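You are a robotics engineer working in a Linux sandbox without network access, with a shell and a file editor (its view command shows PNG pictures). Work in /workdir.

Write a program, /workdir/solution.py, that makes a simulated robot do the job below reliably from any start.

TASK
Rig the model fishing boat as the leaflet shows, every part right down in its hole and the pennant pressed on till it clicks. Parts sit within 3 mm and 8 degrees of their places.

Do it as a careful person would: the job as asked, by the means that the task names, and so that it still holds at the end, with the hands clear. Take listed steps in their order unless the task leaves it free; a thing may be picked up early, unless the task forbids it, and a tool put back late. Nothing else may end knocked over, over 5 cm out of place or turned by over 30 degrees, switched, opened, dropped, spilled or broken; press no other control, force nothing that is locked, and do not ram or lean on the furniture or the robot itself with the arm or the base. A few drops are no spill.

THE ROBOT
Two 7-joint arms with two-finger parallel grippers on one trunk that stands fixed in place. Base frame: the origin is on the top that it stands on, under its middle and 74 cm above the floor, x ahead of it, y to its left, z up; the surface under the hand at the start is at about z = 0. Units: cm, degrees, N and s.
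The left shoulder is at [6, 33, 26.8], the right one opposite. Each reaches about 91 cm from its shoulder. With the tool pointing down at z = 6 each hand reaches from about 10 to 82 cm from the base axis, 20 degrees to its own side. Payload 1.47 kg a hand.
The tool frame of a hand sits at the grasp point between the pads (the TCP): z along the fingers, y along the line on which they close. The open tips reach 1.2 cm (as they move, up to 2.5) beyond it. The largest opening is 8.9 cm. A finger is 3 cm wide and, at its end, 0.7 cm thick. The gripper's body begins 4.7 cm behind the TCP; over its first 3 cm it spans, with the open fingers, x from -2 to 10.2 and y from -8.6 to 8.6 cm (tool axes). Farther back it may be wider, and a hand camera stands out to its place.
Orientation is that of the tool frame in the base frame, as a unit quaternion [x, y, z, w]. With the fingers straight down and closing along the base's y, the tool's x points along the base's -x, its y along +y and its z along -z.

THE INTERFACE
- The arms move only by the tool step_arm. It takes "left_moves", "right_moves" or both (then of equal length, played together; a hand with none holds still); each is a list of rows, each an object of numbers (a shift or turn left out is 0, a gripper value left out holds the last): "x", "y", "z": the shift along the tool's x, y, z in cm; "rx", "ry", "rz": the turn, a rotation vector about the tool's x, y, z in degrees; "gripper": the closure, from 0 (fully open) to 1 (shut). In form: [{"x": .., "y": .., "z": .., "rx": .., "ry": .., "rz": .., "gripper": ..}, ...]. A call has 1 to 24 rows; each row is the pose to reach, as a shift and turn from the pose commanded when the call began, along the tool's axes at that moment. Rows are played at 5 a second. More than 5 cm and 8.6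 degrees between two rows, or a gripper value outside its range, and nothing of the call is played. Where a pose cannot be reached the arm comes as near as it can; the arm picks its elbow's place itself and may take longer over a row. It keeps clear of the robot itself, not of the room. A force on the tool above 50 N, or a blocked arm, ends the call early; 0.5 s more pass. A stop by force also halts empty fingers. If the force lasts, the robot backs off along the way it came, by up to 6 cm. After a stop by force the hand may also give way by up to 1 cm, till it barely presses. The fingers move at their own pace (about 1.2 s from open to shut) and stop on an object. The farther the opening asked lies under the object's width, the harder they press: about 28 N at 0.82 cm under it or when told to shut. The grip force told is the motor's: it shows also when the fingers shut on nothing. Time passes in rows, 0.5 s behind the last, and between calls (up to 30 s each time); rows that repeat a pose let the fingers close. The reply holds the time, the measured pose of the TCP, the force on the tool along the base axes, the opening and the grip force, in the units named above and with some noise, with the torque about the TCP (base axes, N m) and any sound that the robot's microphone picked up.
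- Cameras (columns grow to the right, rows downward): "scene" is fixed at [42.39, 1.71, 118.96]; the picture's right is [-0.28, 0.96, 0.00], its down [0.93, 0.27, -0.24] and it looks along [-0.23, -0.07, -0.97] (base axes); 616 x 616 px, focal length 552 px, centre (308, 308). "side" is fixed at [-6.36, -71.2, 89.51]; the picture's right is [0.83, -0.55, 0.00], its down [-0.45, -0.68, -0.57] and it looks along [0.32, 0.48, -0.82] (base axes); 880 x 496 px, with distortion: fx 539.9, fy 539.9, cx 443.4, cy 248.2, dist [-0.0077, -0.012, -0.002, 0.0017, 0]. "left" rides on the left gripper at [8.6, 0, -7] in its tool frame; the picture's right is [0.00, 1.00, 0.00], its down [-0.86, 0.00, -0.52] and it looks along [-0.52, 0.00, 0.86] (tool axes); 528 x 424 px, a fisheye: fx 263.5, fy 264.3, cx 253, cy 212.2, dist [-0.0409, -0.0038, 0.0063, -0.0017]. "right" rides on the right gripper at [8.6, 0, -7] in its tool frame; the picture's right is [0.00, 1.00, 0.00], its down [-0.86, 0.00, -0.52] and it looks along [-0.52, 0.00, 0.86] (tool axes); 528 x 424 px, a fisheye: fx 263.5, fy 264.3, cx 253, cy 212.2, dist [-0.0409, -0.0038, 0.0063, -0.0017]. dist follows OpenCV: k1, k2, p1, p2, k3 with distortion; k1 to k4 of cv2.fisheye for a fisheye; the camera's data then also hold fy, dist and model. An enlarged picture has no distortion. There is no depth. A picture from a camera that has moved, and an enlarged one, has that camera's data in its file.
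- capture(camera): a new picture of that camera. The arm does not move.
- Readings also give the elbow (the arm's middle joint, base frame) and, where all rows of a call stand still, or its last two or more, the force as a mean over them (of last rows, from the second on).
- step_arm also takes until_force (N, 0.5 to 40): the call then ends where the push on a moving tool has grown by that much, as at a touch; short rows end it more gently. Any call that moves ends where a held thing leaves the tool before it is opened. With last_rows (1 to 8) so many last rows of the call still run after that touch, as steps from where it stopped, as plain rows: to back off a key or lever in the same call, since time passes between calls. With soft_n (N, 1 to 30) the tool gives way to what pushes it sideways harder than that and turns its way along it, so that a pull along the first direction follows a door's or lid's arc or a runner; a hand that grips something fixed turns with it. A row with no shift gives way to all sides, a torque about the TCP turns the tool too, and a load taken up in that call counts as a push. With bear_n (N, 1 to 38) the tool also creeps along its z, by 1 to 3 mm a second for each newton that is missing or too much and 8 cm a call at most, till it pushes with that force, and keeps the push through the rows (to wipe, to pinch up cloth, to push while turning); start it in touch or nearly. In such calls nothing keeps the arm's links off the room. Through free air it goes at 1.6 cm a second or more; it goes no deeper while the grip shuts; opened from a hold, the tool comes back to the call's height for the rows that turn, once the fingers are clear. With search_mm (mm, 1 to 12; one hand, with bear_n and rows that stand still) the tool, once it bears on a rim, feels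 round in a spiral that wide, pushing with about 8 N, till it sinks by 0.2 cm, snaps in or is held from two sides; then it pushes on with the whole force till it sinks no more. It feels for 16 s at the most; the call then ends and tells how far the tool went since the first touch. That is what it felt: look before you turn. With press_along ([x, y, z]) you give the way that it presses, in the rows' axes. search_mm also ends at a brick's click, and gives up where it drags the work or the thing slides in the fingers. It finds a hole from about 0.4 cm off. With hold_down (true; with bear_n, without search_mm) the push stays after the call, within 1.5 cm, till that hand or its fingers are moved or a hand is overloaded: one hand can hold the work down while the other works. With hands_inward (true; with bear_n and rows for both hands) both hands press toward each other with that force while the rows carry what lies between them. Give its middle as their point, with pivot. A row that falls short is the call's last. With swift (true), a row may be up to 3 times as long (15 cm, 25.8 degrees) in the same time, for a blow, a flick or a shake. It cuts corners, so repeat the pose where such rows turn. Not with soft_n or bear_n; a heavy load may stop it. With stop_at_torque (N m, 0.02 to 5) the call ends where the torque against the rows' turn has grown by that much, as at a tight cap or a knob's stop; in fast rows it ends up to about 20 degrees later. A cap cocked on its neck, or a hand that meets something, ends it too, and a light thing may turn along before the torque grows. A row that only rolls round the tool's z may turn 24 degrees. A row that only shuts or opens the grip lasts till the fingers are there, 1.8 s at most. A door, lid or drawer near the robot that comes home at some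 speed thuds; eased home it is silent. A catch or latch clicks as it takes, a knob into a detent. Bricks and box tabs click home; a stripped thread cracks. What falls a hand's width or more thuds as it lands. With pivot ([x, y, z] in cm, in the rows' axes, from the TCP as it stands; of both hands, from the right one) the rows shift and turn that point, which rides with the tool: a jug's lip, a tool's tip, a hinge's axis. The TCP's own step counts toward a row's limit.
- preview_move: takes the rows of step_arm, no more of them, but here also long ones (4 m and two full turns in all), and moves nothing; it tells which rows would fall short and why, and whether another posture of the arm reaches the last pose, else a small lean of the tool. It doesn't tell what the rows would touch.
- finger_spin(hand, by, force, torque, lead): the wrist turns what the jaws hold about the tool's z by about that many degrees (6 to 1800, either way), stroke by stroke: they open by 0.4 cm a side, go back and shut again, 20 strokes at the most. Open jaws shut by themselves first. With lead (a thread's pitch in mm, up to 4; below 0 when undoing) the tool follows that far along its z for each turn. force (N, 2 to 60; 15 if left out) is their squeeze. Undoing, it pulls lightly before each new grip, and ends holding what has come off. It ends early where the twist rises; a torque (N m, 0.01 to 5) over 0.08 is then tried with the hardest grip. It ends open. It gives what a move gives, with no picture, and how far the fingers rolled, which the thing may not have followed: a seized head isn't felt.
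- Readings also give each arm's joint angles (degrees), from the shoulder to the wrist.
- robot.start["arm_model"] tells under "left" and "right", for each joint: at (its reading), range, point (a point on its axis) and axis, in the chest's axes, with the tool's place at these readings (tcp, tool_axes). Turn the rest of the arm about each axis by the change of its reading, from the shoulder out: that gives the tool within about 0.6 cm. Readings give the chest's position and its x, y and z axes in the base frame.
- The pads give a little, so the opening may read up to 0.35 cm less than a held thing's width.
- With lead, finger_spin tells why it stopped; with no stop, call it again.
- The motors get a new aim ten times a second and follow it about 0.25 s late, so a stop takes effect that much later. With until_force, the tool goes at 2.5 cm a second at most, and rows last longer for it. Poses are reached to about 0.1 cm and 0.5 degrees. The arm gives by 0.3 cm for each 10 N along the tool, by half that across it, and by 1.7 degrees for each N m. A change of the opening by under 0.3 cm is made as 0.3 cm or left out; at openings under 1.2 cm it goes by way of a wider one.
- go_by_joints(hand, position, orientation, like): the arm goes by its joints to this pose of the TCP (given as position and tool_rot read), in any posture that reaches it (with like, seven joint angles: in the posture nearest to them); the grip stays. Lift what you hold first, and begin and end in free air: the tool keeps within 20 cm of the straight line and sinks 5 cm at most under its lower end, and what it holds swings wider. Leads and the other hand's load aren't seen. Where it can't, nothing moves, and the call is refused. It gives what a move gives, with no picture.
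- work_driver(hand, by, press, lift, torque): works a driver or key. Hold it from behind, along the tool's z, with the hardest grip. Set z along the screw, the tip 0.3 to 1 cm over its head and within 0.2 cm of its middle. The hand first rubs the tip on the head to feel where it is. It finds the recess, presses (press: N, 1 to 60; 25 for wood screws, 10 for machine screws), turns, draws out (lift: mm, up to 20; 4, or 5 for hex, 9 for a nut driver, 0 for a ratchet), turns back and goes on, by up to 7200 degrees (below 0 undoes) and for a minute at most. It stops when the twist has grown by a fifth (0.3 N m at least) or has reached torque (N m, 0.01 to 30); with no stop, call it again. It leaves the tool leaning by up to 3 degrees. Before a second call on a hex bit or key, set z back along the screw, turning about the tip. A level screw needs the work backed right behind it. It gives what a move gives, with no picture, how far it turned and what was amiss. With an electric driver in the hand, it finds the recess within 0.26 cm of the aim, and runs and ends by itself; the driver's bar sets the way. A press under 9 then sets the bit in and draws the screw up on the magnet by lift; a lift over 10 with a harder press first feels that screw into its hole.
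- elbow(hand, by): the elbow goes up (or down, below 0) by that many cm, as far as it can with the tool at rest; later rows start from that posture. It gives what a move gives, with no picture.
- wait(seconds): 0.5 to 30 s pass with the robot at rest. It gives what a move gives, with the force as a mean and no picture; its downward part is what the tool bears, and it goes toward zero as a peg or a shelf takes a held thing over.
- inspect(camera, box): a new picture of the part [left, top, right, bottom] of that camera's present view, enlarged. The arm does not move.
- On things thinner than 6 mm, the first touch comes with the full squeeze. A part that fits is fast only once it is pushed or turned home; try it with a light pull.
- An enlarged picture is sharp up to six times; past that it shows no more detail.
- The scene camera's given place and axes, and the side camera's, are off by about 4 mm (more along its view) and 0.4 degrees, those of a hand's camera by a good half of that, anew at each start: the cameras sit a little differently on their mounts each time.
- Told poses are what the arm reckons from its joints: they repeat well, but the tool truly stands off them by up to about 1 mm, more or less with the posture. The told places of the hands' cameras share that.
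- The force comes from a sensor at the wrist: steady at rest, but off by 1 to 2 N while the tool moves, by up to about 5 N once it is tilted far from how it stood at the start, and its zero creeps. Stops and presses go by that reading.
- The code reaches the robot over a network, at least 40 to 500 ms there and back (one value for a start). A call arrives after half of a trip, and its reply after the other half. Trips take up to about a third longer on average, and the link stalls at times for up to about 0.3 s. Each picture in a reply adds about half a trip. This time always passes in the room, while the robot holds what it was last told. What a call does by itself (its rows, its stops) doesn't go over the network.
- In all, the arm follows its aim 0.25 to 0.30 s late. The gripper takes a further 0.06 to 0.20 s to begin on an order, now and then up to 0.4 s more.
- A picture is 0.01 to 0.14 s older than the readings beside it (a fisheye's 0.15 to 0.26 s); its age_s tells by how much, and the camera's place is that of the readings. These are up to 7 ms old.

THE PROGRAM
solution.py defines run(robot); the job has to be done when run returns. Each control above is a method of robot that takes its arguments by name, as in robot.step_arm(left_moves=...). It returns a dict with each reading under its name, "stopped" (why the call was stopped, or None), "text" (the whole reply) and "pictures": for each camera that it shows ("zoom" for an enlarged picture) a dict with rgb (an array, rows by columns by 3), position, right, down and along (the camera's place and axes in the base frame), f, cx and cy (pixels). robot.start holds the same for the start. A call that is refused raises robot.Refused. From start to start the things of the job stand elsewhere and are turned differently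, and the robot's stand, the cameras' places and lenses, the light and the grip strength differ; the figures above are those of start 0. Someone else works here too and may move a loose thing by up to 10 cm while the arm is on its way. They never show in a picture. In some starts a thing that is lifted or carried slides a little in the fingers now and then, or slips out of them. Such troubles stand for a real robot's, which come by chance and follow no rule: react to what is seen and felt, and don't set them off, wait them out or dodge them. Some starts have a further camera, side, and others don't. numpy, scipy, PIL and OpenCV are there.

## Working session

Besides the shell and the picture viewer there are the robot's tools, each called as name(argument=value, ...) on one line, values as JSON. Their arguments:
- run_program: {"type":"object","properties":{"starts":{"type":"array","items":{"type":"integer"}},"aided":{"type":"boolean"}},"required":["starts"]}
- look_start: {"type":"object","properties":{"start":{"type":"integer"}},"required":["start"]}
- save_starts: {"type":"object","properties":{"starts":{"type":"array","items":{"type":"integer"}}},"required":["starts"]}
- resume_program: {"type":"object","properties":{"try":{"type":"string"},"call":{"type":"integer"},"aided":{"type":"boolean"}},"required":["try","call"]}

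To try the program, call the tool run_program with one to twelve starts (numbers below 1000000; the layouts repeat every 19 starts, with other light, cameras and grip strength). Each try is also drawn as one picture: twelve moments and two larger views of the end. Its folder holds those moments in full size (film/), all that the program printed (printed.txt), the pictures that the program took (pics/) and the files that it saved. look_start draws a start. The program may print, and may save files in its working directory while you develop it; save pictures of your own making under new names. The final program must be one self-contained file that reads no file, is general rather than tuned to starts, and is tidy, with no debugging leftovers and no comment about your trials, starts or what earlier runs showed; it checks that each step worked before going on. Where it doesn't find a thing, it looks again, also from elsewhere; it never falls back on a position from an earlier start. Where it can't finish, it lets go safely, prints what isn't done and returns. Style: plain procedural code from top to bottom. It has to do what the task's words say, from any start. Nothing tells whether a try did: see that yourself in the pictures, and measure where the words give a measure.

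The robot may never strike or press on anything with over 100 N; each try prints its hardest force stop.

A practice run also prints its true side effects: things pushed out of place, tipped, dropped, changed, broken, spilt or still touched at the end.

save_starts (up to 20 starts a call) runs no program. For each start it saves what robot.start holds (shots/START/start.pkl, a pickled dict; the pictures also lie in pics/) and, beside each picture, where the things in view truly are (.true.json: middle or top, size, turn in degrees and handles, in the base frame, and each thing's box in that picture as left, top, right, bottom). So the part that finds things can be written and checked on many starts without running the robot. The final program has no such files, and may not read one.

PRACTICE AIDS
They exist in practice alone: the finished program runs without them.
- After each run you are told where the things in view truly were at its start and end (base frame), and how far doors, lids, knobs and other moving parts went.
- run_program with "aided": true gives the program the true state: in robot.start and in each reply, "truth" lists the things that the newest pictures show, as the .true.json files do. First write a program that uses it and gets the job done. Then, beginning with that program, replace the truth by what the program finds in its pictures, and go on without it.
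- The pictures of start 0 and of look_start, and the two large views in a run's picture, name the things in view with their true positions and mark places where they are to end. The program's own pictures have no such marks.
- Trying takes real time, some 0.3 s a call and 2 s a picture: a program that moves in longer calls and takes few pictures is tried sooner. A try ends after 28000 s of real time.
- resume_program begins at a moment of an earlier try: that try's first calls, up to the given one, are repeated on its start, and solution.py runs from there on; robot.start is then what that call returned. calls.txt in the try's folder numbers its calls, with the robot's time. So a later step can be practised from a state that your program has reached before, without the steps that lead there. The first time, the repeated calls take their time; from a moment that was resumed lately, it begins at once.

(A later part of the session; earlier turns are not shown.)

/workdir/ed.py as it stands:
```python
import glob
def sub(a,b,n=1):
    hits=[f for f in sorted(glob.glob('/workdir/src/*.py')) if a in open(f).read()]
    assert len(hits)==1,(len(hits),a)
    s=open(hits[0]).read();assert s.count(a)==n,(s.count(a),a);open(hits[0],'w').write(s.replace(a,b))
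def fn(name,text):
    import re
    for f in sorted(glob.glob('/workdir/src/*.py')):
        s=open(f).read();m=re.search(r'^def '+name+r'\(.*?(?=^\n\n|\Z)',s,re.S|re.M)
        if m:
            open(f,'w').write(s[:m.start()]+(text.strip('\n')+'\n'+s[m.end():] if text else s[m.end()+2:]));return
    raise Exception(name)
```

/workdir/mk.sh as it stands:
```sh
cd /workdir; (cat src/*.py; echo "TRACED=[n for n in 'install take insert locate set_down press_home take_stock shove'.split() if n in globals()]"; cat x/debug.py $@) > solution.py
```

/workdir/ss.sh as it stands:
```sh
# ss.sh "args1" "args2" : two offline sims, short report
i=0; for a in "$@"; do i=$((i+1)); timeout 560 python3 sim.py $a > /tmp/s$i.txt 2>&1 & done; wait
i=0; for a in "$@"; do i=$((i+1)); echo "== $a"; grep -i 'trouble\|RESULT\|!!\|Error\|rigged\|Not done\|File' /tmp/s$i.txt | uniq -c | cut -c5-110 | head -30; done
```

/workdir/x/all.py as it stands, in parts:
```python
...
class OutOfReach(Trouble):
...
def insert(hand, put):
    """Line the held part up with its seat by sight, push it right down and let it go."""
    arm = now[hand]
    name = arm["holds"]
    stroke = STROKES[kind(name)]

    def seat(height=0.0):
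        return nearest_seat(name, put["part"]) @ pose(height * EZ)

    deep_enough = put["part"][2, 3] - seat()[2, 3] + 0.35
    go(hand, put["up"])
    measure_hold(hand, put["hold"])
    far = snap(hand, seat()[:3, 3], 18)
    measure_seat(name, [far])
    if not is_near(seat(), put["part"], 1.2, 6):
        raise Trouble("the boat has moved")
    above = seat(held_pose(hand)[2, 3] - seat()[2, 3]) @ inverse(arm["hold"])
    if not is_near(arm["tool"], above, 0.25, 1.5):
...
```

```bash
cd /workdir && cat src/f_finding.py; grep -n -A3 "^STROKES" src/b_models.py
```

```text
# ---------------------------------------------------------------- finding things

SURE = 0.55    # the share of a thing's outline that must lie on edges for it to count as seen
OVERVIEWS = (32.0, 22.0, 42.0)    # how far ahead the cameras stand for each look over the whole table


def middle_of(name, T=None):
    return apply(places[name] if T is None else T, SHAPES[kind(name)]["middle"])


def corners_of(name, T=None):
    return apply(places[name] if T is None else T, SHAPES[kind(name)]["corners"])


def slot_of(name):
    rack, slot = SLOTS[name]
    return places[rack] @ slot


def seats_of(name, every=30):
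    on, seat = SEATS[name]
    return [places[on] @ seat @ T for T in same_turns(name, every)]


def nearest_seat(name, T):
    return min(seats_of(name, 1), key=lambda seat: turn_angle(inverse(seat) @ T))


def in_slot(name):
    return name in places and is_near(places[name], slot_of(name), 1.5, 12)


def is_home(name):
    """Whether the part was last seen right down in its seat."""
    if name not in places:
        return False
    miss = inverse(nearest_seat(name, places[name])) @ places[name]
    aside, proud = (0.9, 0.35) if name == "pennant" else (0.4, 0.2)    # the masthead sways, and a press is to come
    return np.hypot(*miss[:2, 3]) < aside and -0.8 < miss[2, 3] < proud and turn_angle(miss) < 6


def note_place(name, T):
    """Note a thing's new pose, and that of the parts that stand on it."""
    riders = now["seated"] if name == "hull" else [part for part in SLOTS if SLOTS[part][0] == name and in_slot(part)]
    for part in riders:
        places[part] = T @ inverse(places[name]) @ places[part]
    places[name] = T


def look_from(eyes, target, hands=HANDS, alone=True):
    """Bring a hand's camera to the handiest of these points, facing the target; gives that hand."""
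    room, choices = room_without(), []
    for hand in hands:
        postures = []
        for eye in eyes:
            along = unit(np.subtract(target, eye))
            across = unit(np.cross(along, EX))
            for roll in range(0, 360, 30):
                axes = np.column_stack([np.cross(across, along), across, along]) @ turn(EZ, roll) @ turn(EY, 16)
                postures.append(postures_for(hand, pose(eye - axes @ CAMERA[:3, 3], axes)))
        postures = np.vstack(postures)
        costs = strain(postures) + abs(postures - now[hand]["posture"]).mean(1) / 200
        best = np.argsort(costs)[:300]
        if len(best):
            other_arm = standing_arm(OTHER[hand], PARKED) if alone else standing_arm(OTHER[hand]) + (0, 0, 0, 4)
            gaps = free_gaps(hand, postures[best], tool_balls(hand), room, other_arm)
            choices += [(costs[i], hand, postures[i]) for i in best[gaps > 3.5][:1]]
    if not choices:
        raise OutOfReach("no camera can be brought there")
    _, hand, posture = min(choices, key=lambda choice: choice[0])
    if alone:
        park(OTHER[hand])
    travel(hand, posture)
    return hand


def calibrate(hand):
    """Find how the hand's camera truly sits from where it shows the fingers."""
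    views = []
    for width, sides in ((2.0, (0,)), (WIDEST, (-5, 5))):
        set_opening(hand, width)
        for side in sides:
            picture = snap(hand, apply(now[hand]["tool"], (0.3, side, tip_reach(width) - 1.8)), 4.4)
            solids = [(colour, apply(inverse(picture["tool"]) @ T, points))
                      for name, T in gripper_poses(hand).items() for colour, points in SHAPES[kind(name)]["solids"]]
            views.append(dict(picture, camera=CAMERA, body=shape(*solids), screens={}))
    play = (0.25, 0.25, 0.5, 0.004, 0.004, 0.004)
    results = [refine(views, np.eye(4), CAMERA, play, np.r_[0, 0, depth, 0, 0, 0], (60, 40, 25, 15, 8, 5, 3))
               for depth in (-1.5, 0, 1.5)]
    T, support = max(results, key=lambda result: result[1])
    if support > SURE:
        now[hand]["camera"] = inverse(T) @ CAMERA


def overview(ahead):
    """Pictures from above along the whole work area."""
    pictures = []
    for hand, sides in (("right", (-15, -45)), ("left", (45, 15, 75))):
        for side in sides:
            look_from([np.array([ahead, side, 55.0])], (32, side, 0), [hand])
            if now[hand]["camera"] is CAMERA and not now[hand]["holds"]:
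                calibrate(hand)
            pictures.append(snap(hand, (32, side, 0), 57))
    return pictures


def find_leaflet(pictures):
    """Find the large white board that stands somewhere behind the hull; tells whether it is there."""
    views = [view_of(picture, "leaflet") for picture in pictures]
    matches = []
    for x, y, yaw in np.mgrid[42:54:11, -16:18:11, -20:25:4].reshape(3, -1).T:
        T = pose((x, places["hull"][1, 3] + y, 0), turn(EZ, yaw))
        scores = sum(rate(view, T, T + GRID, 0.6) for view in views)
        matches.append((scores.max(), T + GRID[scores.argmax()]))
    results = [refine(views, T, T, (1, 1, 0.01, 0.001, 0.001, 0.05), reaches=(12, 10, 8, 6, 4, 3))
               for _, T in best_first(matches)[:5]]
    T, support = max(results, key=lambda result: result[1])
    if support > 0.75:
        places["leaflet"] = T
    return support > 0.75


def on_table(point):
    return 0 < point[0] < 62


def match_at(name, pictures, T):
    """How well the thing suits the best of the pictures at about that pose."""
    poses = np.array([shifted(T, shift) for shift in np.mgrid[-0.3:0.31:0.3, -0.3:0.31:0.3, 0:1].reshape(3, -1).T])
    return max((rate(view_of(picture, name), T, poses, 0.15).max() for picture in pictures
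                if in_frame(picture, project(picture, middle_of(name, T)))), default=0)


def find_top(name, pictures):
    """Find the hull or a rack, near where it stood if that is known; tells whether it is there."""
    old = places.get(name)
    matches = search(name, pictures, on_table, 12)
    if old is not None:
        matches = [(score + 0.25, T) for score, T in matches if is_near(T, old, 14, 181)]
    if not matches or matches[0][0] < 1:
        return False
    T = matches[0][1]
    twins = [T, T @ pose(axes=turn(EZ, 180))]
    if old is not None:
        T = min(twins, key=lambda twin: turn_angle(inverse(old) @ twin))
    elif name == "sail_rack":
        T = max(twins, key=lambda twin: sum(match_at(part, pictures, twin @ slot)
                                            for part, (rack, slot) in SLOTS.items() if rack == name))
    note_place(name, T)
    return True


def take_stock():
    """Note where everything on the table stands."""
    places.update({"post": pose(), **{"foot " + hand: pose(now[hand]["shoulder"] * (1, 1, 0)) for hand in HANDS}})
    for ahead in OVERVIEWS:
        pictures = overview(ahead)
        if all(name in places or find_top(name, pictures) for name in TOPS) and find_leaflet(pictures):
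            break
    else:
        raise Trouble("the hull, a rack or the leaflet is nowhere to be seen")
    places.update({name: slot_of(name) for name in SLOTS if name not in FITTINGS})
    bottles = [T for score, T in search("bottle", pictures, on_table, 14) if score > 0.72]
    places.update({f"bottle {number}": T for number, T in enumerate(bottles)})
    if bottles:
        places["clutter"] = pose(np.median(bottles, axis=0)[:3, 3])
    for name in FITTINGS:
        matches = [(match_at(name, pictures, slot_of(name)), slot_of(name))]
        places[name] = max(matches + search(name, pictures, in_work_area, 4), key=lambda match: match[0])[1]
    now["floor"] = 0.0


def views_about(name, target, reach, sides):
    """Views of all within reach of the target from so many sides, each from where little stands in the way."""
    radius, views = SHAPES[kind(name)]["radius"], []
    slants = (0.4,) if sides == 1 else (0.55, 0.25, 0.8)
    ways = lathe([(slant, np.sqrt(1 - slant ** 2)) for slant in slants]).reshape(len(slants), sides, -1, 3)
    for side in range(sides):
        eyes = target + (30 + radius) * ways[:, side, 1:-1].reshape(-1, 3)
        hidden = np.array([np.sum(first_hits(eye, places, target + box(3, 3, (0, 1)))[0] < 0.98) for eye in eyes])
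        hidden += 2 * (eyes[:, 2] != eyes[0, 2])
        for most in (np.sort(hidden)[2], np.inf):
            with contextlib.suppress(OutOfReach):
                hand = look_from(eyes[hidden <= most], target)
                views.append(view_of(snap(hand, target, 2 * (reach + radius)), name))
                break
    if not views:
        raise OutOfReach(f"no camera gets near the {name}")
    return views


def matches_about(name, views, target, reach, earlier):
    """Matches (score, pose) of a part in these views, the best first: at rest, in a hole, or leaning anyhow."""
    body = SHAPES[kind(name)]

    def match(T, frame, play, favour=0.0):
        T = fit(views, T, frame, play)[0]
        return np.mean([rate(view, T, T[None], 0.05)[0] for view in views]) * (1 + favour + UPRIGHT * T[2, 2]), T

    def within_reach(point):
        return in_work_area(point) and np.hypot(*(point - target)[:2]) < 2 * reach + body["radius"] + 8

    palettes = [(), *zip(np.unique(body["colours"][body["dot_owner"][:100]]))][:1 if len(views) == 1 else None]
    rests = [T for view in views for colours in palettes
             for score, T in search(name, [view], within_reach, 1 if colours else 3, colours) if score > 0.5]
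    matches = [match(T, pose(middle_of(name, T)), (0.15, 0.15, 0.03, 0.001, 0.001, 0.05), 0.05)
               for T in distinct(name, rests)]
    for T in (slot_of(name), seats_of(name)[0]):
        if np.hypot(*(middle_of(name, T) - target)[:2]) < reach + 3:
            matches += [match(T, T, (0.15, 0.15, 0.03, 0.02, 0.02, 0.05), 0.15),
                        match(shifted(T, STROKES[kind(name)] * EZ), T, (0.2, 0.2, 0.2, 0.06, 0.06, 0.05))]
    if len(views) > 1:
        play = np.r_[0.15 + 0.05 * np.ptp(body["corners"], axis=0), np.full(3, 0.8 / body["radius"])]
        leaning = earlier + search_space(name, views, target, reach)
        matches += [match(T, T @ pose(body["middle"]), play) for T in leaning]
    return best_first([(score, T) for score, T in matches if in_work_area(middle_of(name, T))])


def study(name, target, sides):
    """The best match (score, pose) of a part about the target, seen from so many sides, first widely, then closely."""
    poses = []
    for reach in (13, 1.5):
        views = views_about(name, target, reach, sides)
        poses = distinct(name, [T for _, T in matches_about(name, views, target, reach, poses[:4])])
        score = np.sort([rate(view, poses[0], poses[0][None], 0.05)[0] for view in views])[-2:].mean() if poses else 0
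        if score < 0.4:
            return 0, None
        target = middle_of(name, poses[0])
    corners = corners_of(name, poses[0])
    sunk = np.maximum(cover(TOPS, corners), -corners[:, 2]).max()
    return score, shifted(poses[0], sunk * (sunk < 0.5) * EZ)


def sightings(name):
    """Matches (score, pose) of a loose part, one look after another: where it was last, then all over the table."""
    below = middle_of(name, now["lost"][name]) * (1, 1, 0)
    for sides in (4,) if any(now["troubles"]) else (1, 4):
        yield study(name, below + (cover(TOPS, below) + 2) * EZ, sides)
    for ahead in OVERVIEWS:
        pictures = overview(ahead)
        for top in TOPS:
            find_top(top, pictures)
        matches = [(match_at(name, pictures, T), T) for T in (slot_of(name), seats_of(name)[0])]
        for _, T in best_first(matches + search(name, pictures, in_work_area, 8))[:3]:
            with contextlib.suppress(OutOfReach):
                yield study(name, middle_of(name, T), 4)


def locate(name):
    """Find the boat or a loose part anew; the longer nothing better shows, the poorer a match will do."""
    if name == "hull" or name in now["seated"]:
        if any(find_top("hull", overview(ahead)) for ahead in OVERVIEWS):
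            return
    else:
        places.pop(name, None)
        best = 0, None
        for looks, match in enumerate(sightings(name)):
            best = best_first([best, match])[0]
            if best[0] > 0.87 - 0.02 * looks:
                places[name] = best[1]
                return
    raise Trouble(f"the {name} is nowhere to be seen")


173:STROKES = {"rudder": 1.4, "tiller": 1.5, "deckhouse": 1.2, "hatch": 1.0, "cask": 1.2, "windlass": 1.2,
174-           "mizzen": 1.8, "mainsail": 1.8, "jib": 1.8, "pole": 1.8, "pennant": 1.1}
175-
176-TOPS = ("hull", "fittings_rack", "sail_rack")
```

```bash
cd /workdir && cat > /tmp/e.py <<'E'
from ed import *
sub('(0.9, 0.35) if name == "pennant"','(0.9, 0.45) if name == "pennant"')
sub('deep_enough = put["part"][2, 3] - seat()[2, 3] + 0.35','deep_enough = max(stroke / 2, put["part"][2, 3] - seat()[2, 3] + 0.35)')
E
python3 /tmp/e.py; sh mk.sh; sh ss.sh "0 only=cask" "3 only=tiller"
```

```text
== 0 only=cask
  1 Trouble: the cask is not where it should be.
  1 Not done: windlass, mizzen, mainsail, jib, pole 1, pole 2, pennant.
  1 RESULT 0 missing [] bumps 0 calls 102
== 3 only=tiller
  1 Not done: deckhouse, hatch, cask, windlass, mizzen, mainsail, jib, pole 1, pole 2, pennant.
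  1 RESULT 3 missing [] bumps 0 calls 33
```

run_program(starts=[114,117,100,101,102,103,104,105,106,107,108,109])

```text
start 114: the program ran to its end; ended at 912 s after 461 calls; force stops 0; side effects: none; picture: runs/045_start114/film.png
truly, at the start (base frame, cm): model boat hull middle [22.3, -0.1, 4.0], turned 110.0 degrees; red mainsail middle [42.2, 29.9, 11.1], turned -112.0 degrees; white jib middle [37.3, 32.5, 8.8], turned -112.0 degrees; yellow mizzen sail middle [31.1, 31.7, 8.2], turned -112.0 degrees; fishing pole middle [29.4, 42.4, 9.8], turned -112.0 degrees; fishing pole middle [34.5, 40.3, 9.8], turned -112.0 degrees; deckhouse middle [40.3, -17.2, 1.9], turned -31.0 degrees; hatch cover middle [43.7, -27.9, 1.2], turned -31.0 degrees; windlass middle [28.1, -48.1, 1.6], turned 83.0 degrees; little cask middle [18.8, -48.9, 1.8], turned 31.0 degrees; rudder middle [25.5, 32.5, 5.1], turned -112.0 degrees; tiller middle [21.2, -26.4, 3.1], turned -112.0 degrees; blue pennant middle [18.6, -32.9, 3.4], turned -112.0 degrees; brown gift bottle middle [39.0, -54.5, 8.3], turned -76.0 degrees; brown gift bottle middle [30.5, -54.5, 8.3], turned -88.0 degrees; yellow gift bottle middle [39.0, -63.3, 8.3], turned -76.0 degrees
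truly, at the end (base frame, cm): model boat hull middle [22.3, -0.1, 4.0], turned 109.0 degrees; red mainsail middle [23.2, -2.6, 16.7], turned 109.0 degrees; white jib middle [17.8, 12.5, 14.4], turned 110.0 degrees; yellow mizzen sail middle [27.2, -13.9, 13.8], turned 109.0 degrees; fishing pole middle [24.7, 4.5, 15.4], turned 17.0 degrees; fishing pole middle [17.5, 1.9, 15.4], turned -130.0 degrees; deckhouse middle [24.6, -6.8, 8.7], turned 109.0 degrees; hatch cover middle [22.8, -1.7, 8.2], turned 109.0 degrees; windlass middle [19.6, 7.4, 8.4], turned 110.0 degrees; little cask middle [27.2, -2.5, 8.6], turned -97.0 degrees; rudder middle [28.1, -16.3, 6.0], turned 109.0 degrees; tiller middle [27.5, -14.7, 9.9], turned 109.0 degrees; blue pennant middle [21.8, 1.2, 27.4], turned 110.0 degrees; bottle carrier middle [26.0, -82.0, 11.2], turned -90.0 degrees; yellow gift bottle middle [22.0, -63.3, 8.3], turned -100.0 degrees; yellow gift bottle middle [30.5, -63.3, 8.3], turned -88.0 degrees

start 117: the program ran to its end; ended at 990 s after 477 calls; force stops 0; side effects: none; picture: runs/045_start117/film.png
truly, at the start (base frame, cm): model boat hull middle [16.4, 2.5, 4.0], turned -74.0 degrees; red mainsail middle [47.1, 36.6, 11.1], turned -89.0 degrees; white jib middle [41.6, 37.1, 8.8], turned -89.0 degrees; yellow mizzen sail middle [36.1, 34.0, 8.2], turned -89.0 degrees; fishing pole middle [30.5, 43.1, 9.8], turned -89.0 degrees; fishing pole middle [36.0, 43.2, 9.8], turned -89.0 degrees; deckhouse middle [43.1, 2.1, 1.9], turned 58.0 degrees; hatch cover middle [34.0, -9.1, 1.2], turned -126.0 degrees; windlass middle [18.2, -26.1, 1.6], turned 168.0 degrees; little cask middle [31.3, -22.7, 1.8], turned 124.0 degrees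; rudder middle [30.7, 32.6, 5.1], turned -89.0 degrees; tiller middle [26.6, -30.7, 3.1], turned -88.0 degrees; blue pennant middle [26.7, -37.7, 3.4], turned -88.0 degrees; leaflet middle [58.9, 3.9, 13.3], turned -95.0 degrees; fittings rack middle [33.6, -34.0, 1.7], turned -88.0 degrees; brown gift bottle middle [39.0, -49.5, 8.3], turned -76.0 degrees
truly, at the end (base frame, cm): model boat hull middle [16.4, 2.6, 4.0], turned -74.0 degrees; red mainsail middle [15.7, 5.1, 16.7], turned -74.0 degrees; white jib middle [20.0, -10.3, 14.4], turned -74.0 degrees; yellow mizzen sail middle [12.3, 16.6, 13.8], turned -74.0 degrees; fishing pole middle [13.7, -1.9, 15.4], turned 104.0 degrees; fishing pole middle [21.0, 0.3, 15.4], turned -15.0 degrees; deckhouse middle [14.3, 9.4, 8.7], turned -74.0 degrees; hatch cover middle [15.9, 4.2, 8.2], turned -74.0 degrees; windlass middle [18.5, -5.1, 8.4], turned 107.0 degrees; little cask middle [11.5, 5.2, 8.6], turned 135.0 degrees; rudder middle [11.6, 19.1, 6.0], turned -74.0 degrees; tiller middle [12.1, 17.4, 9.9], turned -74.0 degrees; blue pennant middle [16.9, 1.3, 27.4], turned -74.0 degrees; bottle carrier middle [26.0, -77.0, 11.2], turned -90.0 degrees; yellow gift bottle middle [22.0, -58.3, 8.3], turned -100.0 degrees; yellow gift bottle middle [30.5, -58.3, 8.3], turned -88.0 degrees

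start 100: the program ran to its end; ended at 997 s after 516 calls; force stops 0; side effects: none; picture: runs/045_start100/film.png
truly, at the start (base frame, cm): model boat hull middle [30.7, 4.2, 4.0], turned 121.0 degrees; red mainsail middle [37.6, 45.9, 11.1], turned -68.0 degrees; white jib middle [32.2, 44.5, 8.8], turned -68.0 degrees; yellow mizzen sail middle [28.2, 39.6, 8.2], turned -68.0 degrees; fishing pole middle [19.7, 46.2, 9.8], turned -68.0 degrees; fishing pole middle [24.8, 48.2, 9.8], turned -68.0 degrees; deckhouse middle [42.7, -36.4, 1.7], turned -61.0 degrees; hatch cover middle [15.6, -19.1, 1.2], turned -68.0 degrees; windlass middle [47.6, -12.4, 1.6], turned 153.0 degrees; little cask middle [21.8, -15.1, 1.8], turned -176.0 degrees; rudder middle [23.6, 36.4, 5.1], turned -68.0 degrees; tiller middle [27.5, -19.6, 3.1], turned -92.0 degrees; blue pennant middle [27.3, -26.5, 3.4], turned -92.0 degrees; leaflet middle [62.6, 7.5, 13.3], turned -94.0 degrees; fittings rack middle [34.4, -23.2, 1.7], turned -92.0 degrees; brown gift bottle middle [30.5, -39.5, 8.3], turned -88.0 degrees
truly, at the end (base frame, cm): model boat hull middle [30.6, 4.3, 4.0], turned 121.0 degrees; red mainsail middle [31.9, 2.0, 16.7], turned 121.0 degrees; white jib middle [23.8, 15.7, 14.4], turned 121.0 degrees; yellow mizzen sail middle [38.0, -8.3, 13.8], turned 121.0 degrees; fishing pole middle [32.1, 9.2, 15.4], turned 29.0 degrees; fishing pole middle [25.5, 5.4, 15.4], turned 92.0 degrees; deckhouse middle [34.1, -1.8, 8.7], turned -59.0 degrees; hatch cover middle [31.4, 2.8, 8.2], turned -59.0 degrees; windlass middle [26.5, 11.1, 8.4], turned 120.0 degrees; little cask middle [35.9, 2.9, 8.6], turned 33.0 degrees; rudder middle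 [39.3, -10.6, 6.0], turned 121.0 degrees; tiller middle [38.4, -9.1, 9.9], turned 121.0 degrees; blue pennant middle [29.8, 5.4, 27.4], turned 121.0 degrees; bottle carrier middle [26.0, -67.0, 11.2], turned -90.0 degrees; short divider middle [35.4, -92.5, 3.6], turned -90.0 degrees

start 101: the program ran to its end; ended at 863 s after 481 calls; force stops 0; side effects: none; picture: runs/045_start101/film.png
truly, at the start (base frame, cm): model boat hull middle [22.7, 54.0, 4.0], turned -159.0 degrees; red mainsail middle [28.7, 78.5, 11.1], turned -86.0 degrees; white jib middle [23.2, 78.8, 8.8], turned -86.0 degrees; yellow mizzen sail middle [17.9, 75.4, 8.2], turned -86.0 degrees; fishing pole middle [11.8, 84.3, 9.8], turned -86.0 degrees; fishing pole middle [17.3, 84.6, 9.8], turned -86.0 degrees; deckhouse middle [26.9, 31.3, 1.9], turned -27.0 degrees; hatch cover middle [16.8, 28.3, 1.2], turned 96.0 degrees; windlass middle [46.3, 5.4, 1.6], turned 34.0 degrees; little cask middle [49.6, 11.8, 1.8], turned 22.0 degrees; rudder middle [12.5, 73.7, 5.1], turned -86.0 degrees; tiller middle [16.9, 19.2, 3.1], turned -95.0 degrees; blue pennant middle [16.3, 12.2, 3.4], turned -95.0 degrees; brown gift bottle middle [39.0, 0.5, 8.3], turned -76.0 degrees; yellow gift bottle middle [39.0, -8.3, 8.3], turned -76.0 degrees; brown gift bottle middle [30.5, 0.5, 8.3], turned -88.0 degrees
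truly, at the end (base frame, cm): model boat hull middle [22.6, 54.0, 4.0], turned -159.0 degrees; red mainsail middle [25.1, 55.0, 16.7], turned -159.0 degrees; white jib middle [10.2, 49.2, 14.4], turned -159.0 degrees; yellow mizzen sail middle [36.3, 59.3, 13.8], turned -159.0 degrees; fishing pole middle [18.0, 56.3, 15.4], turned 110.0 degrees; fishing pole middle [20.8, 49.2, 15.4], turned -99.0 degrees; deckhouse middle [29.3, 56.5, 8.7], turned -159.0 degrees; hatch cover middle [24.2, 54.6, 8.2], turned -159.0 degrees; windlass middle [15.3, 51.2, 8.4], turned 21.0 degrees; little cask middle [24.9, 59.1, 8.6], turned 111.0 degrees; rudder middle [38.7, 60.2, 6.0], turned -159.0 degrees; tiller middle [37.0, 59.6, 9.9], turned -159.0 degrees; blue pennant middle [21.3, 53.6, 27.4], turned -159.0 degrees; sail rack middle [20.2, 78.8, 1.2], turned -86.0 degrees

start 102: the program ran to its end; ended at 921 s after 476 calls; force stops 0; side effects: none; picture: runs/045_start102/film.png
truly, at the start (base frame, cm): model boat hull middle [23.9, 11.1, 4.0], turned -147.0 degrees; red mainsail middle [33.6, 40.8, 11.1], turned -122.0 degrees; white jib middle [29.3, 44.3, 8.8], turned -122.0 degrees; yellow mizzen sail middle [23.0, 44.7, 8.2], turned -122.0 degrees; fishing pole middle [23.3, 55.4, 9.8], turned -122.0 degrees; fishing pole middle [28.0, 52.5, 9.8], turned -122.0 degrees; deckhouse middle [32.7, -11.3, 1.9], turned -26.0 degrees; hatch cover middle [47.9, -20.7, 1.2], turned 84.0 degrees; windlass middle [25.1, -12.8, 1.6], turned 49.0 degrees; little cask middle [18.2, -14.9, 1.8], turned -29.0 degrees; rudder middle [17.7, 46.5, 5.1], turned -122.0 degrees; tiller middle [23.2, -23.5, 3.1], turned -82.0 degrees; blue pennant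 middle [24.2, -30.5, 3.4], turned -82.0 degrees; leaflet middle [59.4, 14.8, 13.3], turned -75.0 degrees; sail rack middle [26.9, 46.1, 1.2], turned -122.0 degrees; fittings rack middle [30.6, -26.0, 1.7], turned -82.0 degrees
truly, at the end (base frame, cm): model boat hull middle [23.8, 11.0, 4.0], turned -147.0 degrees; red mainsail middle [26.0, 12.5, 16.7], turned -147.0 degrees; white jib middle [12.7, 3.8, 14.4], turned -147.0 degrees; yellow mizzen sail middle [36.2, 18.9, 13.8], turned -147.0 degrees; fishing pole middle [18.8, 12.3, 15.4], turned 93.0 degrees; fishing pole middle [22.9, 5.9, 15.4], turned 163.0 degrees; deckhouse middle [29.8, 14.9, 8.7], turned 33.0 degrees; hatch cover middle [25.2, 11.9, 8.2], turned 33.0 degrees; windlass middle [17.2, 6.8, 8.4], turned 33.0 degrees; little cask middle [25.0, 16.4, 8.6], turned -172.0 degrees; rudder middle [38.3, 20.3, 6.0], turned -147.0 degrees; tiller middle [36.9, 19.4, 9.9], turned -147.0 degrees; blue pennant middle [22.7, 10.3, 27.4], turned -148.0 degrees; bottle carrier middle [26.0, -67.0, 11.2], turned -90.0 degrees; short divider middle [35.4, -92.5, 3.6], turned -90.0 degrees

start 103: the program ran to its end; ended at 854 s after 460 calls; force stops 0; side effects: none; picture: runs/045_start103/film.png
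truly, at the start (base frame, cm): model boat hull middle [18.3, 13.9, 4.0], turned 2.0 degrees; red mainsail middle [41.7, 50.2, 11.1], turned -77.0 degrees; white jib middle [36.2, 49.6, 8.8], turned -77.0 degrees; yellow mizzen sail middle [31.6, 45.3, 8.2], turned -77.0 degrees; fishing pole middle [24.1, 53.0, 9.8], turned -77.0 degrees; fishing pole middle [29.4, 54.3, 9.8], turned -77.0 degrees; deckhouse middle [18.0, -14.8, 1.9], turned -54.0 degrees; hatch cover middle [50.8, -5.1, 1.2], turned -126.0 degrees; windlass middle [43.0, 8.3, 1.6], turned -14.0 degrees; little cask middle [46.9, 10.9, 1.8], turned -4.0 degrees; rudder middle [26.5, 42.8, 5.1], turned -77.0 degrees; tiller middle [28.4, -12.9, 3.1], turned -86.0 degrees; blue pennant middle [28.8, -19.8, 3.4], turned -86.0 degrees; fittings rack middle [35.6, -15.9, 1.7], turned -86.0 degrees; sail rack middle [33.3, 49.1, 1.2], turned -77.0 degrees; leaflet middle [61.2, 21.9, 13.3], turned -92.0 degrees
truly, at the end (base frame, cm): model boat hull middle [18.3, 13.9, 4.0], turned 2.0 degrees; red mainsail middle [15.6, 13.8, 16.7], turned 2.0 degrees; white jib middle [31.6, 14.2, 14.4], turned 1.0 degrees; yellow mizzen sail middle [3.6, 13.4, 13.8], turned 2.0 degrees; fishing pole middle [21.9, 10.2, 15.4], turned 32.0 degrees; fishing pole middle [21.7, 17.8, 15.4], turned -148.0 degrees; deckhouse middle [11.2, 13.7, 8.7], turned -178.0 degrees; hatch cover middle [16.5, 13.8, 8.2], turned 2.0 degrees; windlass middle [26.2, 14.1, 8.4], turned -178.0 degrees; little cask middle [14.5, 9.9, 8.6], turned 0.0 degrees; rudder middle [1.0, 13.4, 6.0], turned 2.0 degrees; tiller middle [2.8, 13.4, 9.9], turned 2.0 degrees; blue pennant middle [19.6, 13.9, 27.4], turned 2.0 degrees; short divider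 middle [35.4, -82.5, 3.6], turned -90.0 degrees; short divider middle [40.0, -82.5, 3.6], turned -90.0 degrees; bottle carrier middle [26.0, -57.0, 11.2], turned -90.0 degrees

start 104: the program ran to its end; ended at 1032 s after 531 calls; force stops 0; side effects: none; picture: runs/045_start104/film.png
truly, at the start (base frame, cm): model boat hull middle [26.6, 10.7, 4.0], turned 111.0 degrees; red mainsail middle [44.9, 40.7, 11.1], turned -91.0 degrees; white jib middle [39.4, 41.4, 8.8], turned -91.0 degrees; yellow mizzen sail middle [33.9, 38.4, 8.2], turned -91.0 degrees; fishing pole middle [28.4, 47.7, 9.8], turned -91.0 degrees; fishing pole middle [33.9, 47.7, 9.8], turned -91.0 degrees; deckhouse middle [17.2, -13.4, 1.9], turned 53.0 degrees; hatch cover middle [46.5, -14.8, 1.2], turned 64.0 degrees; windlass middle [38.4, -32.3, 1.6], turned 109.0 degrees; little cask middle [14.7, -23.1, 1.8], turned 88.0 degrees; rudder middle [28.3, 37.2, 5.1], turned -91.0 degrees; tiller middle [25.5, -20.1, 3.1], turned -90.0 degrees; blue pennant middle [25.5, -27.0, 3.4], turned -90.0 degrees; brown gift bottle middle [39.0, -39.5, 8.3], turned -76.0 degrees; fittings rack middle [32.5, -23.5, 1.7], turned -90.0 degrees; brown gift bottle middle [30.5, -39.5, 8.3], turned -88.0 degrees
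truly, at the end (base frame, cm): model boat hull middle [26.6, 10.7, 4.0], turned 111.0 degrees; red mainsail middle [27.6, 8.2, 16.7], turned 111.0 degrees; white jib middle [21.9, 23.1, 14.4], turned 111.0 degrees; yellow mizzen sail middle [31.8, -3.0, 13.8], turned 111.0 degrees; fishing pole middle [28.9, 15.3, 15.4], turned 19.0 degrees; fishing pole middle [21.8, 12.6, 15.4], turned 151.0 degrees; deckhouse middle [29.1, 4.0, 8.7], turned -69.0 degrees; hatch cover middle [27.2, 9.1, 8.2], turned -69.0 degrees; windlass middle [23.8, 18.0, 8.4], turned -69.0 degrees; little cask middle [31.6, 8.4, 8.6], turned -159.0 degrees; rudder middle [32.7, -5.4, 6.0], turned 111.0 degrees; tiller middle [32.0, -3.8, 9.9], turned 111.0 degrees; blue pennant middle [26.2, 11.9, 27.5], turned 110.0 degrees; bottle carrier middle [26.0, -67.0, 11.2], turned -90.0 degrees; short divider middle [35.4, -92.5, 3.6], turned -90.0 degrees

start 105: the program ran to its end; ended at 1078 s after 564 calls; force stops 0; side effects: none; picture: runs/045_start105/film.png
truly, at the start (base frame, cm): model boat hull middle [18.5, 19.2, 4.0], turned 173.0 degrees; red mainsail middle [35.2, 65.4, 11.1], turned -64.0 degrees; white jib middle [29.9, 63.6, 8.8], turned -64.0 degrees; yellow mizzen sail middle [26.3, 58.5, 8.2], turned -64.0 degrees; fishing pole middle [17.3, 64.4, 9.8], turned -64.0 degrees; fishing pole middle [22.3, 66.8, 9.8], turned -64.0 degrees; deckhouse middle [44.7, 8.7, 1.9], turned -117.0 degrees; hatch cover middle [16.9, 4.2, 1.2], turned -134.0 degrees; windlass middle [25.0, 33.2, 1.6], turned 168.0 degrees; little cask middle [41.1, 18.6, 1.8], turned 53.0 degrees; rudder middle [21.9, 54.9, 5.1], turned -64.0 degrees; tiller middle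 [33.3, -1.2, 3.1], turned -93.0 degrees; blue pennant middle [32.9, -8.2, 3.4], turned -93.0 degrees; fittings rack middle [40.1, -5.0, 1.7], turned -93.0 degrees; brown gift bottle middle [39.0, -19.5, 8.3], turned -76.0 degrees; brown gift bottle middle [30.5, -19.5, 8.3], turned -88.0 degrees
truly, at the end (base frame, cm): model boat hull middle [18.5, 19.2, 4.0], turned 174.0 degrees; red mainsail middle [21.2, 19.0, 16.7], turned 174.0 degrees; white jib middle [5.3, 20.7, 14.4], turned 173.0 degrees; yellow mizzen sail middle [33.1, 17.6, 13.8], turned 174.0 degrees; fishing pole middle [15.5, 23.4, 15.4], turned -157.0 degrees; fishing pole middle [14.6, 15.8, 15.4], turned 54.0 degrees; deckhouse middle [25.6, 18.4, 8.7], turned 174.0 degrees; hatch cover middle [20.2, 19.0, 8.2], turned -6.0 degrees; windlass middle [10.7, 20.1, 8.4], turned 174.0 degrees; little cask middle [22.8, 22.7, 8.6], turned -44.0 degrees; rudder middle [35.7, 17.3, 6.0], turned 174.0 degrees; tiller middle [33.9, 17.4, 9.9], turned 174.0 degrees; blue pennant middle [17.2, 19.5, 27.4], turned 175.0 degrees; short divider middle [35.4, -72.5, 3.6], turned -90.0 degrees; short divider middle [40.0, -72.5, 3.6], turned -90.0 degrees

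start 106: the program ran to its end; ended at 944 s after 447 calls; force stops 0; side effects: none; picture: runs/045_start106/film.png
truly, at the start (base frame, cm): model boat hull middle [35.4, 3.7, 4.0], turned -61.0 degrees; red mainsail middle [37.0, 46.1, 11.1], turned -74.0 degrees; white jib middle [31.5, 45.1, 8.8], turned -74.0 degrees; yellow mizzen sail middle [27.1, 40.7, 8.2], turned -74.0 degrees; fishing pole middle [19.2, 48.1, 9.8], turned -74.0 degrees; fishing pole middle [24.5, 49.6, 9.8], turned -74.0 degrees; deckhouse middle [23.7, -32.5, 1.9], turned 11.0 degrees; hatch cover middle [16.5, -5.4, 1.2], turned 56.0 degrees; windlass middle [18.1, -25.7, 1.6], turned 2.0 degrees; little cask middle [51.0, -23.0, 1.8], turned -108.0 degrees; rudder middle [22.2, 37.9, 5.1], turned -74.0 degrees; tiller middle [27.1, -19.8, 3.1], turned -93.0 degrees; blue pennant middle [26.8, -26.7, 3.4], turned -93.0 degrees; leaflet middle [64.1, 18.8, 13.3], turned -91.0 degrees; brown gift bottle middle [39.0, -39.5, 8.3], turned -76.0 degrees; fittings rack middle [34.0, -23.5, 1.7], turned -93.0 degrees
truly, at the end (base frame, cm): model boat hull middle [35.4, 3.6, 4.0], turned -61.0 degrees; red mainsail middle [34.2, 6.0, 16.7], turned -61.0 degrees; white jib middle [41.8, -8.0, 14.4], turned -61.0 degrees; yellow mizzen sail middle [28.3, 16.4, 13.8], turned -61.0 degrees; fishing pole middle [33.7, -1.3, 15.4], turned 0.0 degrees; fishing pole middle [40.4, 2.4, 15.4], turned -152.0 degrees; deckhouse middle [31.9, 9.8, 8.7], turned 119.0 degrees; hatch cover middle [34.6, 5.2, 8.2], turned 119.0 degrees; windlass middle [39.2, -3.3, 8.4], turned -61.0 degrees; little cask middle [30.1, 5.1, 8.6], turned -165.0 degrees; rudder middle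 [27.1, 18.7, 6.0], turned -61.0 degrees; tiller middle [27.9, 17.2, 9.9], turned -61.0 degrees; blue pennant middle [36.2, 2.6, 27.4], turned -61.0 degrees; bottle carrier middle [26.0, -67.0, 11.2], turned -90.0 degrees; short divider middle [35.4, -92.5, 3.6], turned -90.0 degrees

start 107: the program ran to its end; ended at 777 s after 448 calls; force stops 0; side effects: none; picture: runs/045_start107/film.png
truly, at the start (base frame, cm): model boat hull middle [28.4, 10.3, 4.0], turned -87.0 degrees; red mainsail middle [48.3, 50.7, 11.1], turned -60.0 degrees; white jib middle [43.2, 48.5, 8.8], turned -60.0 degrees; yellow mizzen sail middle [40.0, 43.1, 8.2], turned -60.0 degrees; fishing pole middle [30.6, 48.4, 9.8], turned -60.0 degrees; fishing pole middle [35.4, 51.1, 9.8], turned -60.0 degrees; deckhouse middle [16.2, -23.1, 1.9], turned 88.0 degrees; hatch cover middle [40.5, 4.0, 1.2], turned -47.0 degrees; windlass middle [43.0, -1.8, 1.6], turned 36.0 degrees; little cask middle [17.2, -8.3, 1.8], turned 17.0 degrees; rudder middle [35.9, 39.2, 5.1], turned -60.0 degrees; tiller middle [27.0, -15.4, 3.1], turned -99.0 degrees; blue pennant middle [25.8, -22.3, 3.4], turned -99.0 degrees; leaflet middle [58.0, 2.3, 13.3], turned -87.0 degrees; fittings rack middle [33.3, -19.9, 1.7], turned -99.0 degrees; brown gift bottle middle [39.0, -39.5, 8.3], turned -76.0 degrees
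truly, at the end (base frame, cm): model boat hull middle [28.3, 10.3, 4.0], turned -87.0 degrees; red mainsail middle [28.2, 12.9, 16.7], turned -87.0 degrees; white jib middle [29.1, -3.0, 14.4], turned -87.0 degrees; yellow mizzen sail middle [27.5, 24.9, 13.8], turned -87.0 degrees; fishing pole middle [24.7, 6.5, 15.4], turned -87.0 degrees; fishing pole middle [32.3, 7.0, 15.4], turned 63.0 degrees; deckhouse middle [27.9, 17.3, 8.7], turned -86.0 degrees; hatch cover middle [28.2, 12.0, 8.2], turned -87.0 degrees; windlass middle [28.8, 2.4, 8.4], turned -86.0 degrees; little cask middle [24.2, 14.0, 8.6], turned -70.0 degrees; rudder middle [27.3, 27.5, 6.0], turned -87.0 degrees; tiller middle [27.4, 25.7, 9.9], turned -87.0 degrees; blue pennant middle [28.5, 8.9, 27.4], turned -87.0 degrees; bottle carrier middle [26.0, -67.0, 11.2], turned -90.0 degrees; short divider middle [35.4, -92.5, 3.6], turned -90.0 degrees

start 108: the program ran to its end; ended at 956 s after 464 calls; force stops 0; side effects: none; picture: runs/045_start108/film.png
truly, at the start (base frame, cm): model boat hull middle [22.8, 21.1, 4.0], turned -179.0 degrees; red mainsail middle [31.3, 61.9, 11.1], turned -52.0 degrees; white jib middle [26.6, 59.0, 8.8], turned -52.0 degrees; yellow mizzen sail middle [24.2, 53.2, 8.2], turned -52.0 degrees; fishing pole middle [14.1, 57.1, 9.8], turned -52.0 degrees; fishing pole middle [18.4, 60.5, 9.8], turned -52.0 degrees; deckhouse middle [46.0, 16.3, 1.9], turned -90.0 degrees; hatch cover middle [18.0, -10.6, 1.2], turned -170.0 degrees; windlass middle [39.9, 10.3, 1.6], turned -143.0 degrees; little cask middle [28.9, 6.7, 1.8], turned 22.0 degrees; rudder middle [20.6, 48.8, 5.1], turned -52.0 degrees; tiller middle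 [28.4, -2.0, 3.1], turned -92.0 degrees; blue pennant middle [28.2, -9.0, 3.4], turned -92.0 degrees; fittings rack middle [35.3, -5.8, 1.7], turned -92.0 degrees; brown gift bottle middle [39.0, -19.5, 8.3], turned -76.0 degrees; sail rack middle [24.1, 57.3, 1.2], turned -52.0 degrees
truly, at the end (base frame, cm): model boat hull middle [22.8, 21.0, 4.0], turned -178.0 degrees; red mainsail middle [25.5, 21.2, 16.7], turned -178.0 degrees; white jib middle [9.5, 20.7, 14.4], turned -178.0 degrees; yellow mizzen sail middle [37.5, 21.5, 13.8], turned -178.0 degrees; fishing pole middle [19.2, 24.7, 15.4], turned 7.0 degrees; fishing pole middle [19.4, 17.1, 15.4], turned -119.0 degrees; deckhouse middle [29.9, 21.2, 8.7], turned 2.0 degrees; hatch cover middle [24.5, 21.1, 8.2], turned 2.0 degrees; windlass middle [14.9, 20.8, 8.4], turned 2.0 degrees; little cask middle [26.6, 25.1, 8.6], turned 112.0 degrees; rudder middle [40.1, 21.6, 6.0], turned -178.0 degrees; tiller middle [38.3, 21.5, 9.9], turned -178.0 degrees; blue pennant middle [21.5, 21.1, 27.4], turned -175.0 degrees; short divider middle [35.4, -72.5, 3.6], turned -90.0 degrees; short divider middle [40.0, -72.5, 3.6], turned -90.0 degrees

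start 109: the program ran to its end; ended at 1309 s after 681 calls; force stops 0; side effects: none; picture: runs/045_start109/film.png
truly, at the start (base frame, cm): model boat hull middle [34.6, 12.4, 4.0], turned 97.0 degrees; red mainsail middle [33.6, 51.1, 11.1], turned -63.0 degrees; white jib middle [28.4, 49.1, 8.8], turned -63.0 degrees; yellow mizzen sail middle [24.9, 43.9, 8.2], turned -63.0 degrees; fishing pole middle [15.7, 49.6, 9.8], turned -63.0 degrees; fishing pole middle [20.6, 52.1, 9.8], turned -63.0 degrees; deckhouse middle [48.7, -17.8, 1.9], turned -76.0 degrees; hatch cover middle [34.6, -12.2, 1.2], turned 73.0 degrees; windlass middle [45.8, -5.5, 1.6], turned 46.0 degrees; little cask middle [16.6, -31.6, 0.9], turned 90.0 degrees; rudder middle [20.6, 40.2, 5.1], turned -63.0 degrees; tiller middle [23.4, -21.7, 3.1], turned -89.0 degrees; blue pennant middle [23.5, -28.6, 3.4], turned -89.0 degrees; leaflet middle [60.7, 8.8, 13.3], turned -94.0 degrees; fittings rack middle [30.4, -25.0, 1.7], turned -89.0 degrees; brown gift bottle middle [39.0, -39.5, 8.3], turned -76.0 degrees
truly, at the end (base frame, cm): model boat hull middle [34.6, 12.4, 4.0], turned 97.0 degrees; red mainsail middle [35.0, 9.8, 16.7], turned 97.0 degrees; white jib middle [33.1, 25.6, 14.4], turned 97.0 degrees; yellow mizzen sail middle [36.3, -2.1, 13.8], turned 97.0 degrees; fishing pole middle [38.0, 16.3, 15.4], turned 6.0 degrees; fishing pole middle [30.4, 15.5, 15.4], turned -85.0 degrees; deckhouse middle [35.4, 5.4, 8.7], turned 96.0 degrees; hatch cover middle [34.8, 10.7, 8.2], turned 97.0 degrees; windlass middle [33.7, 20.2, 8.4], turned 97.0 degrees; little cask middle [38.9, 9.0, 8.6], turned -52.0 degrees; rudder middle [36.6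, -4.7, 6.0], turned 97.0 degrees; tiller middle [36.4, -3.0, 9.9], turned 97.0 degrees; blue pennant middle [34.6, 13.8, 27.4], turned 96.0 degrees; bottle carrier middle [26.0, -67.0, 11.2], turned -90.0 degrees; short divider middle [35.4, -92.5, 3.6], turned -90.0 degrees
```

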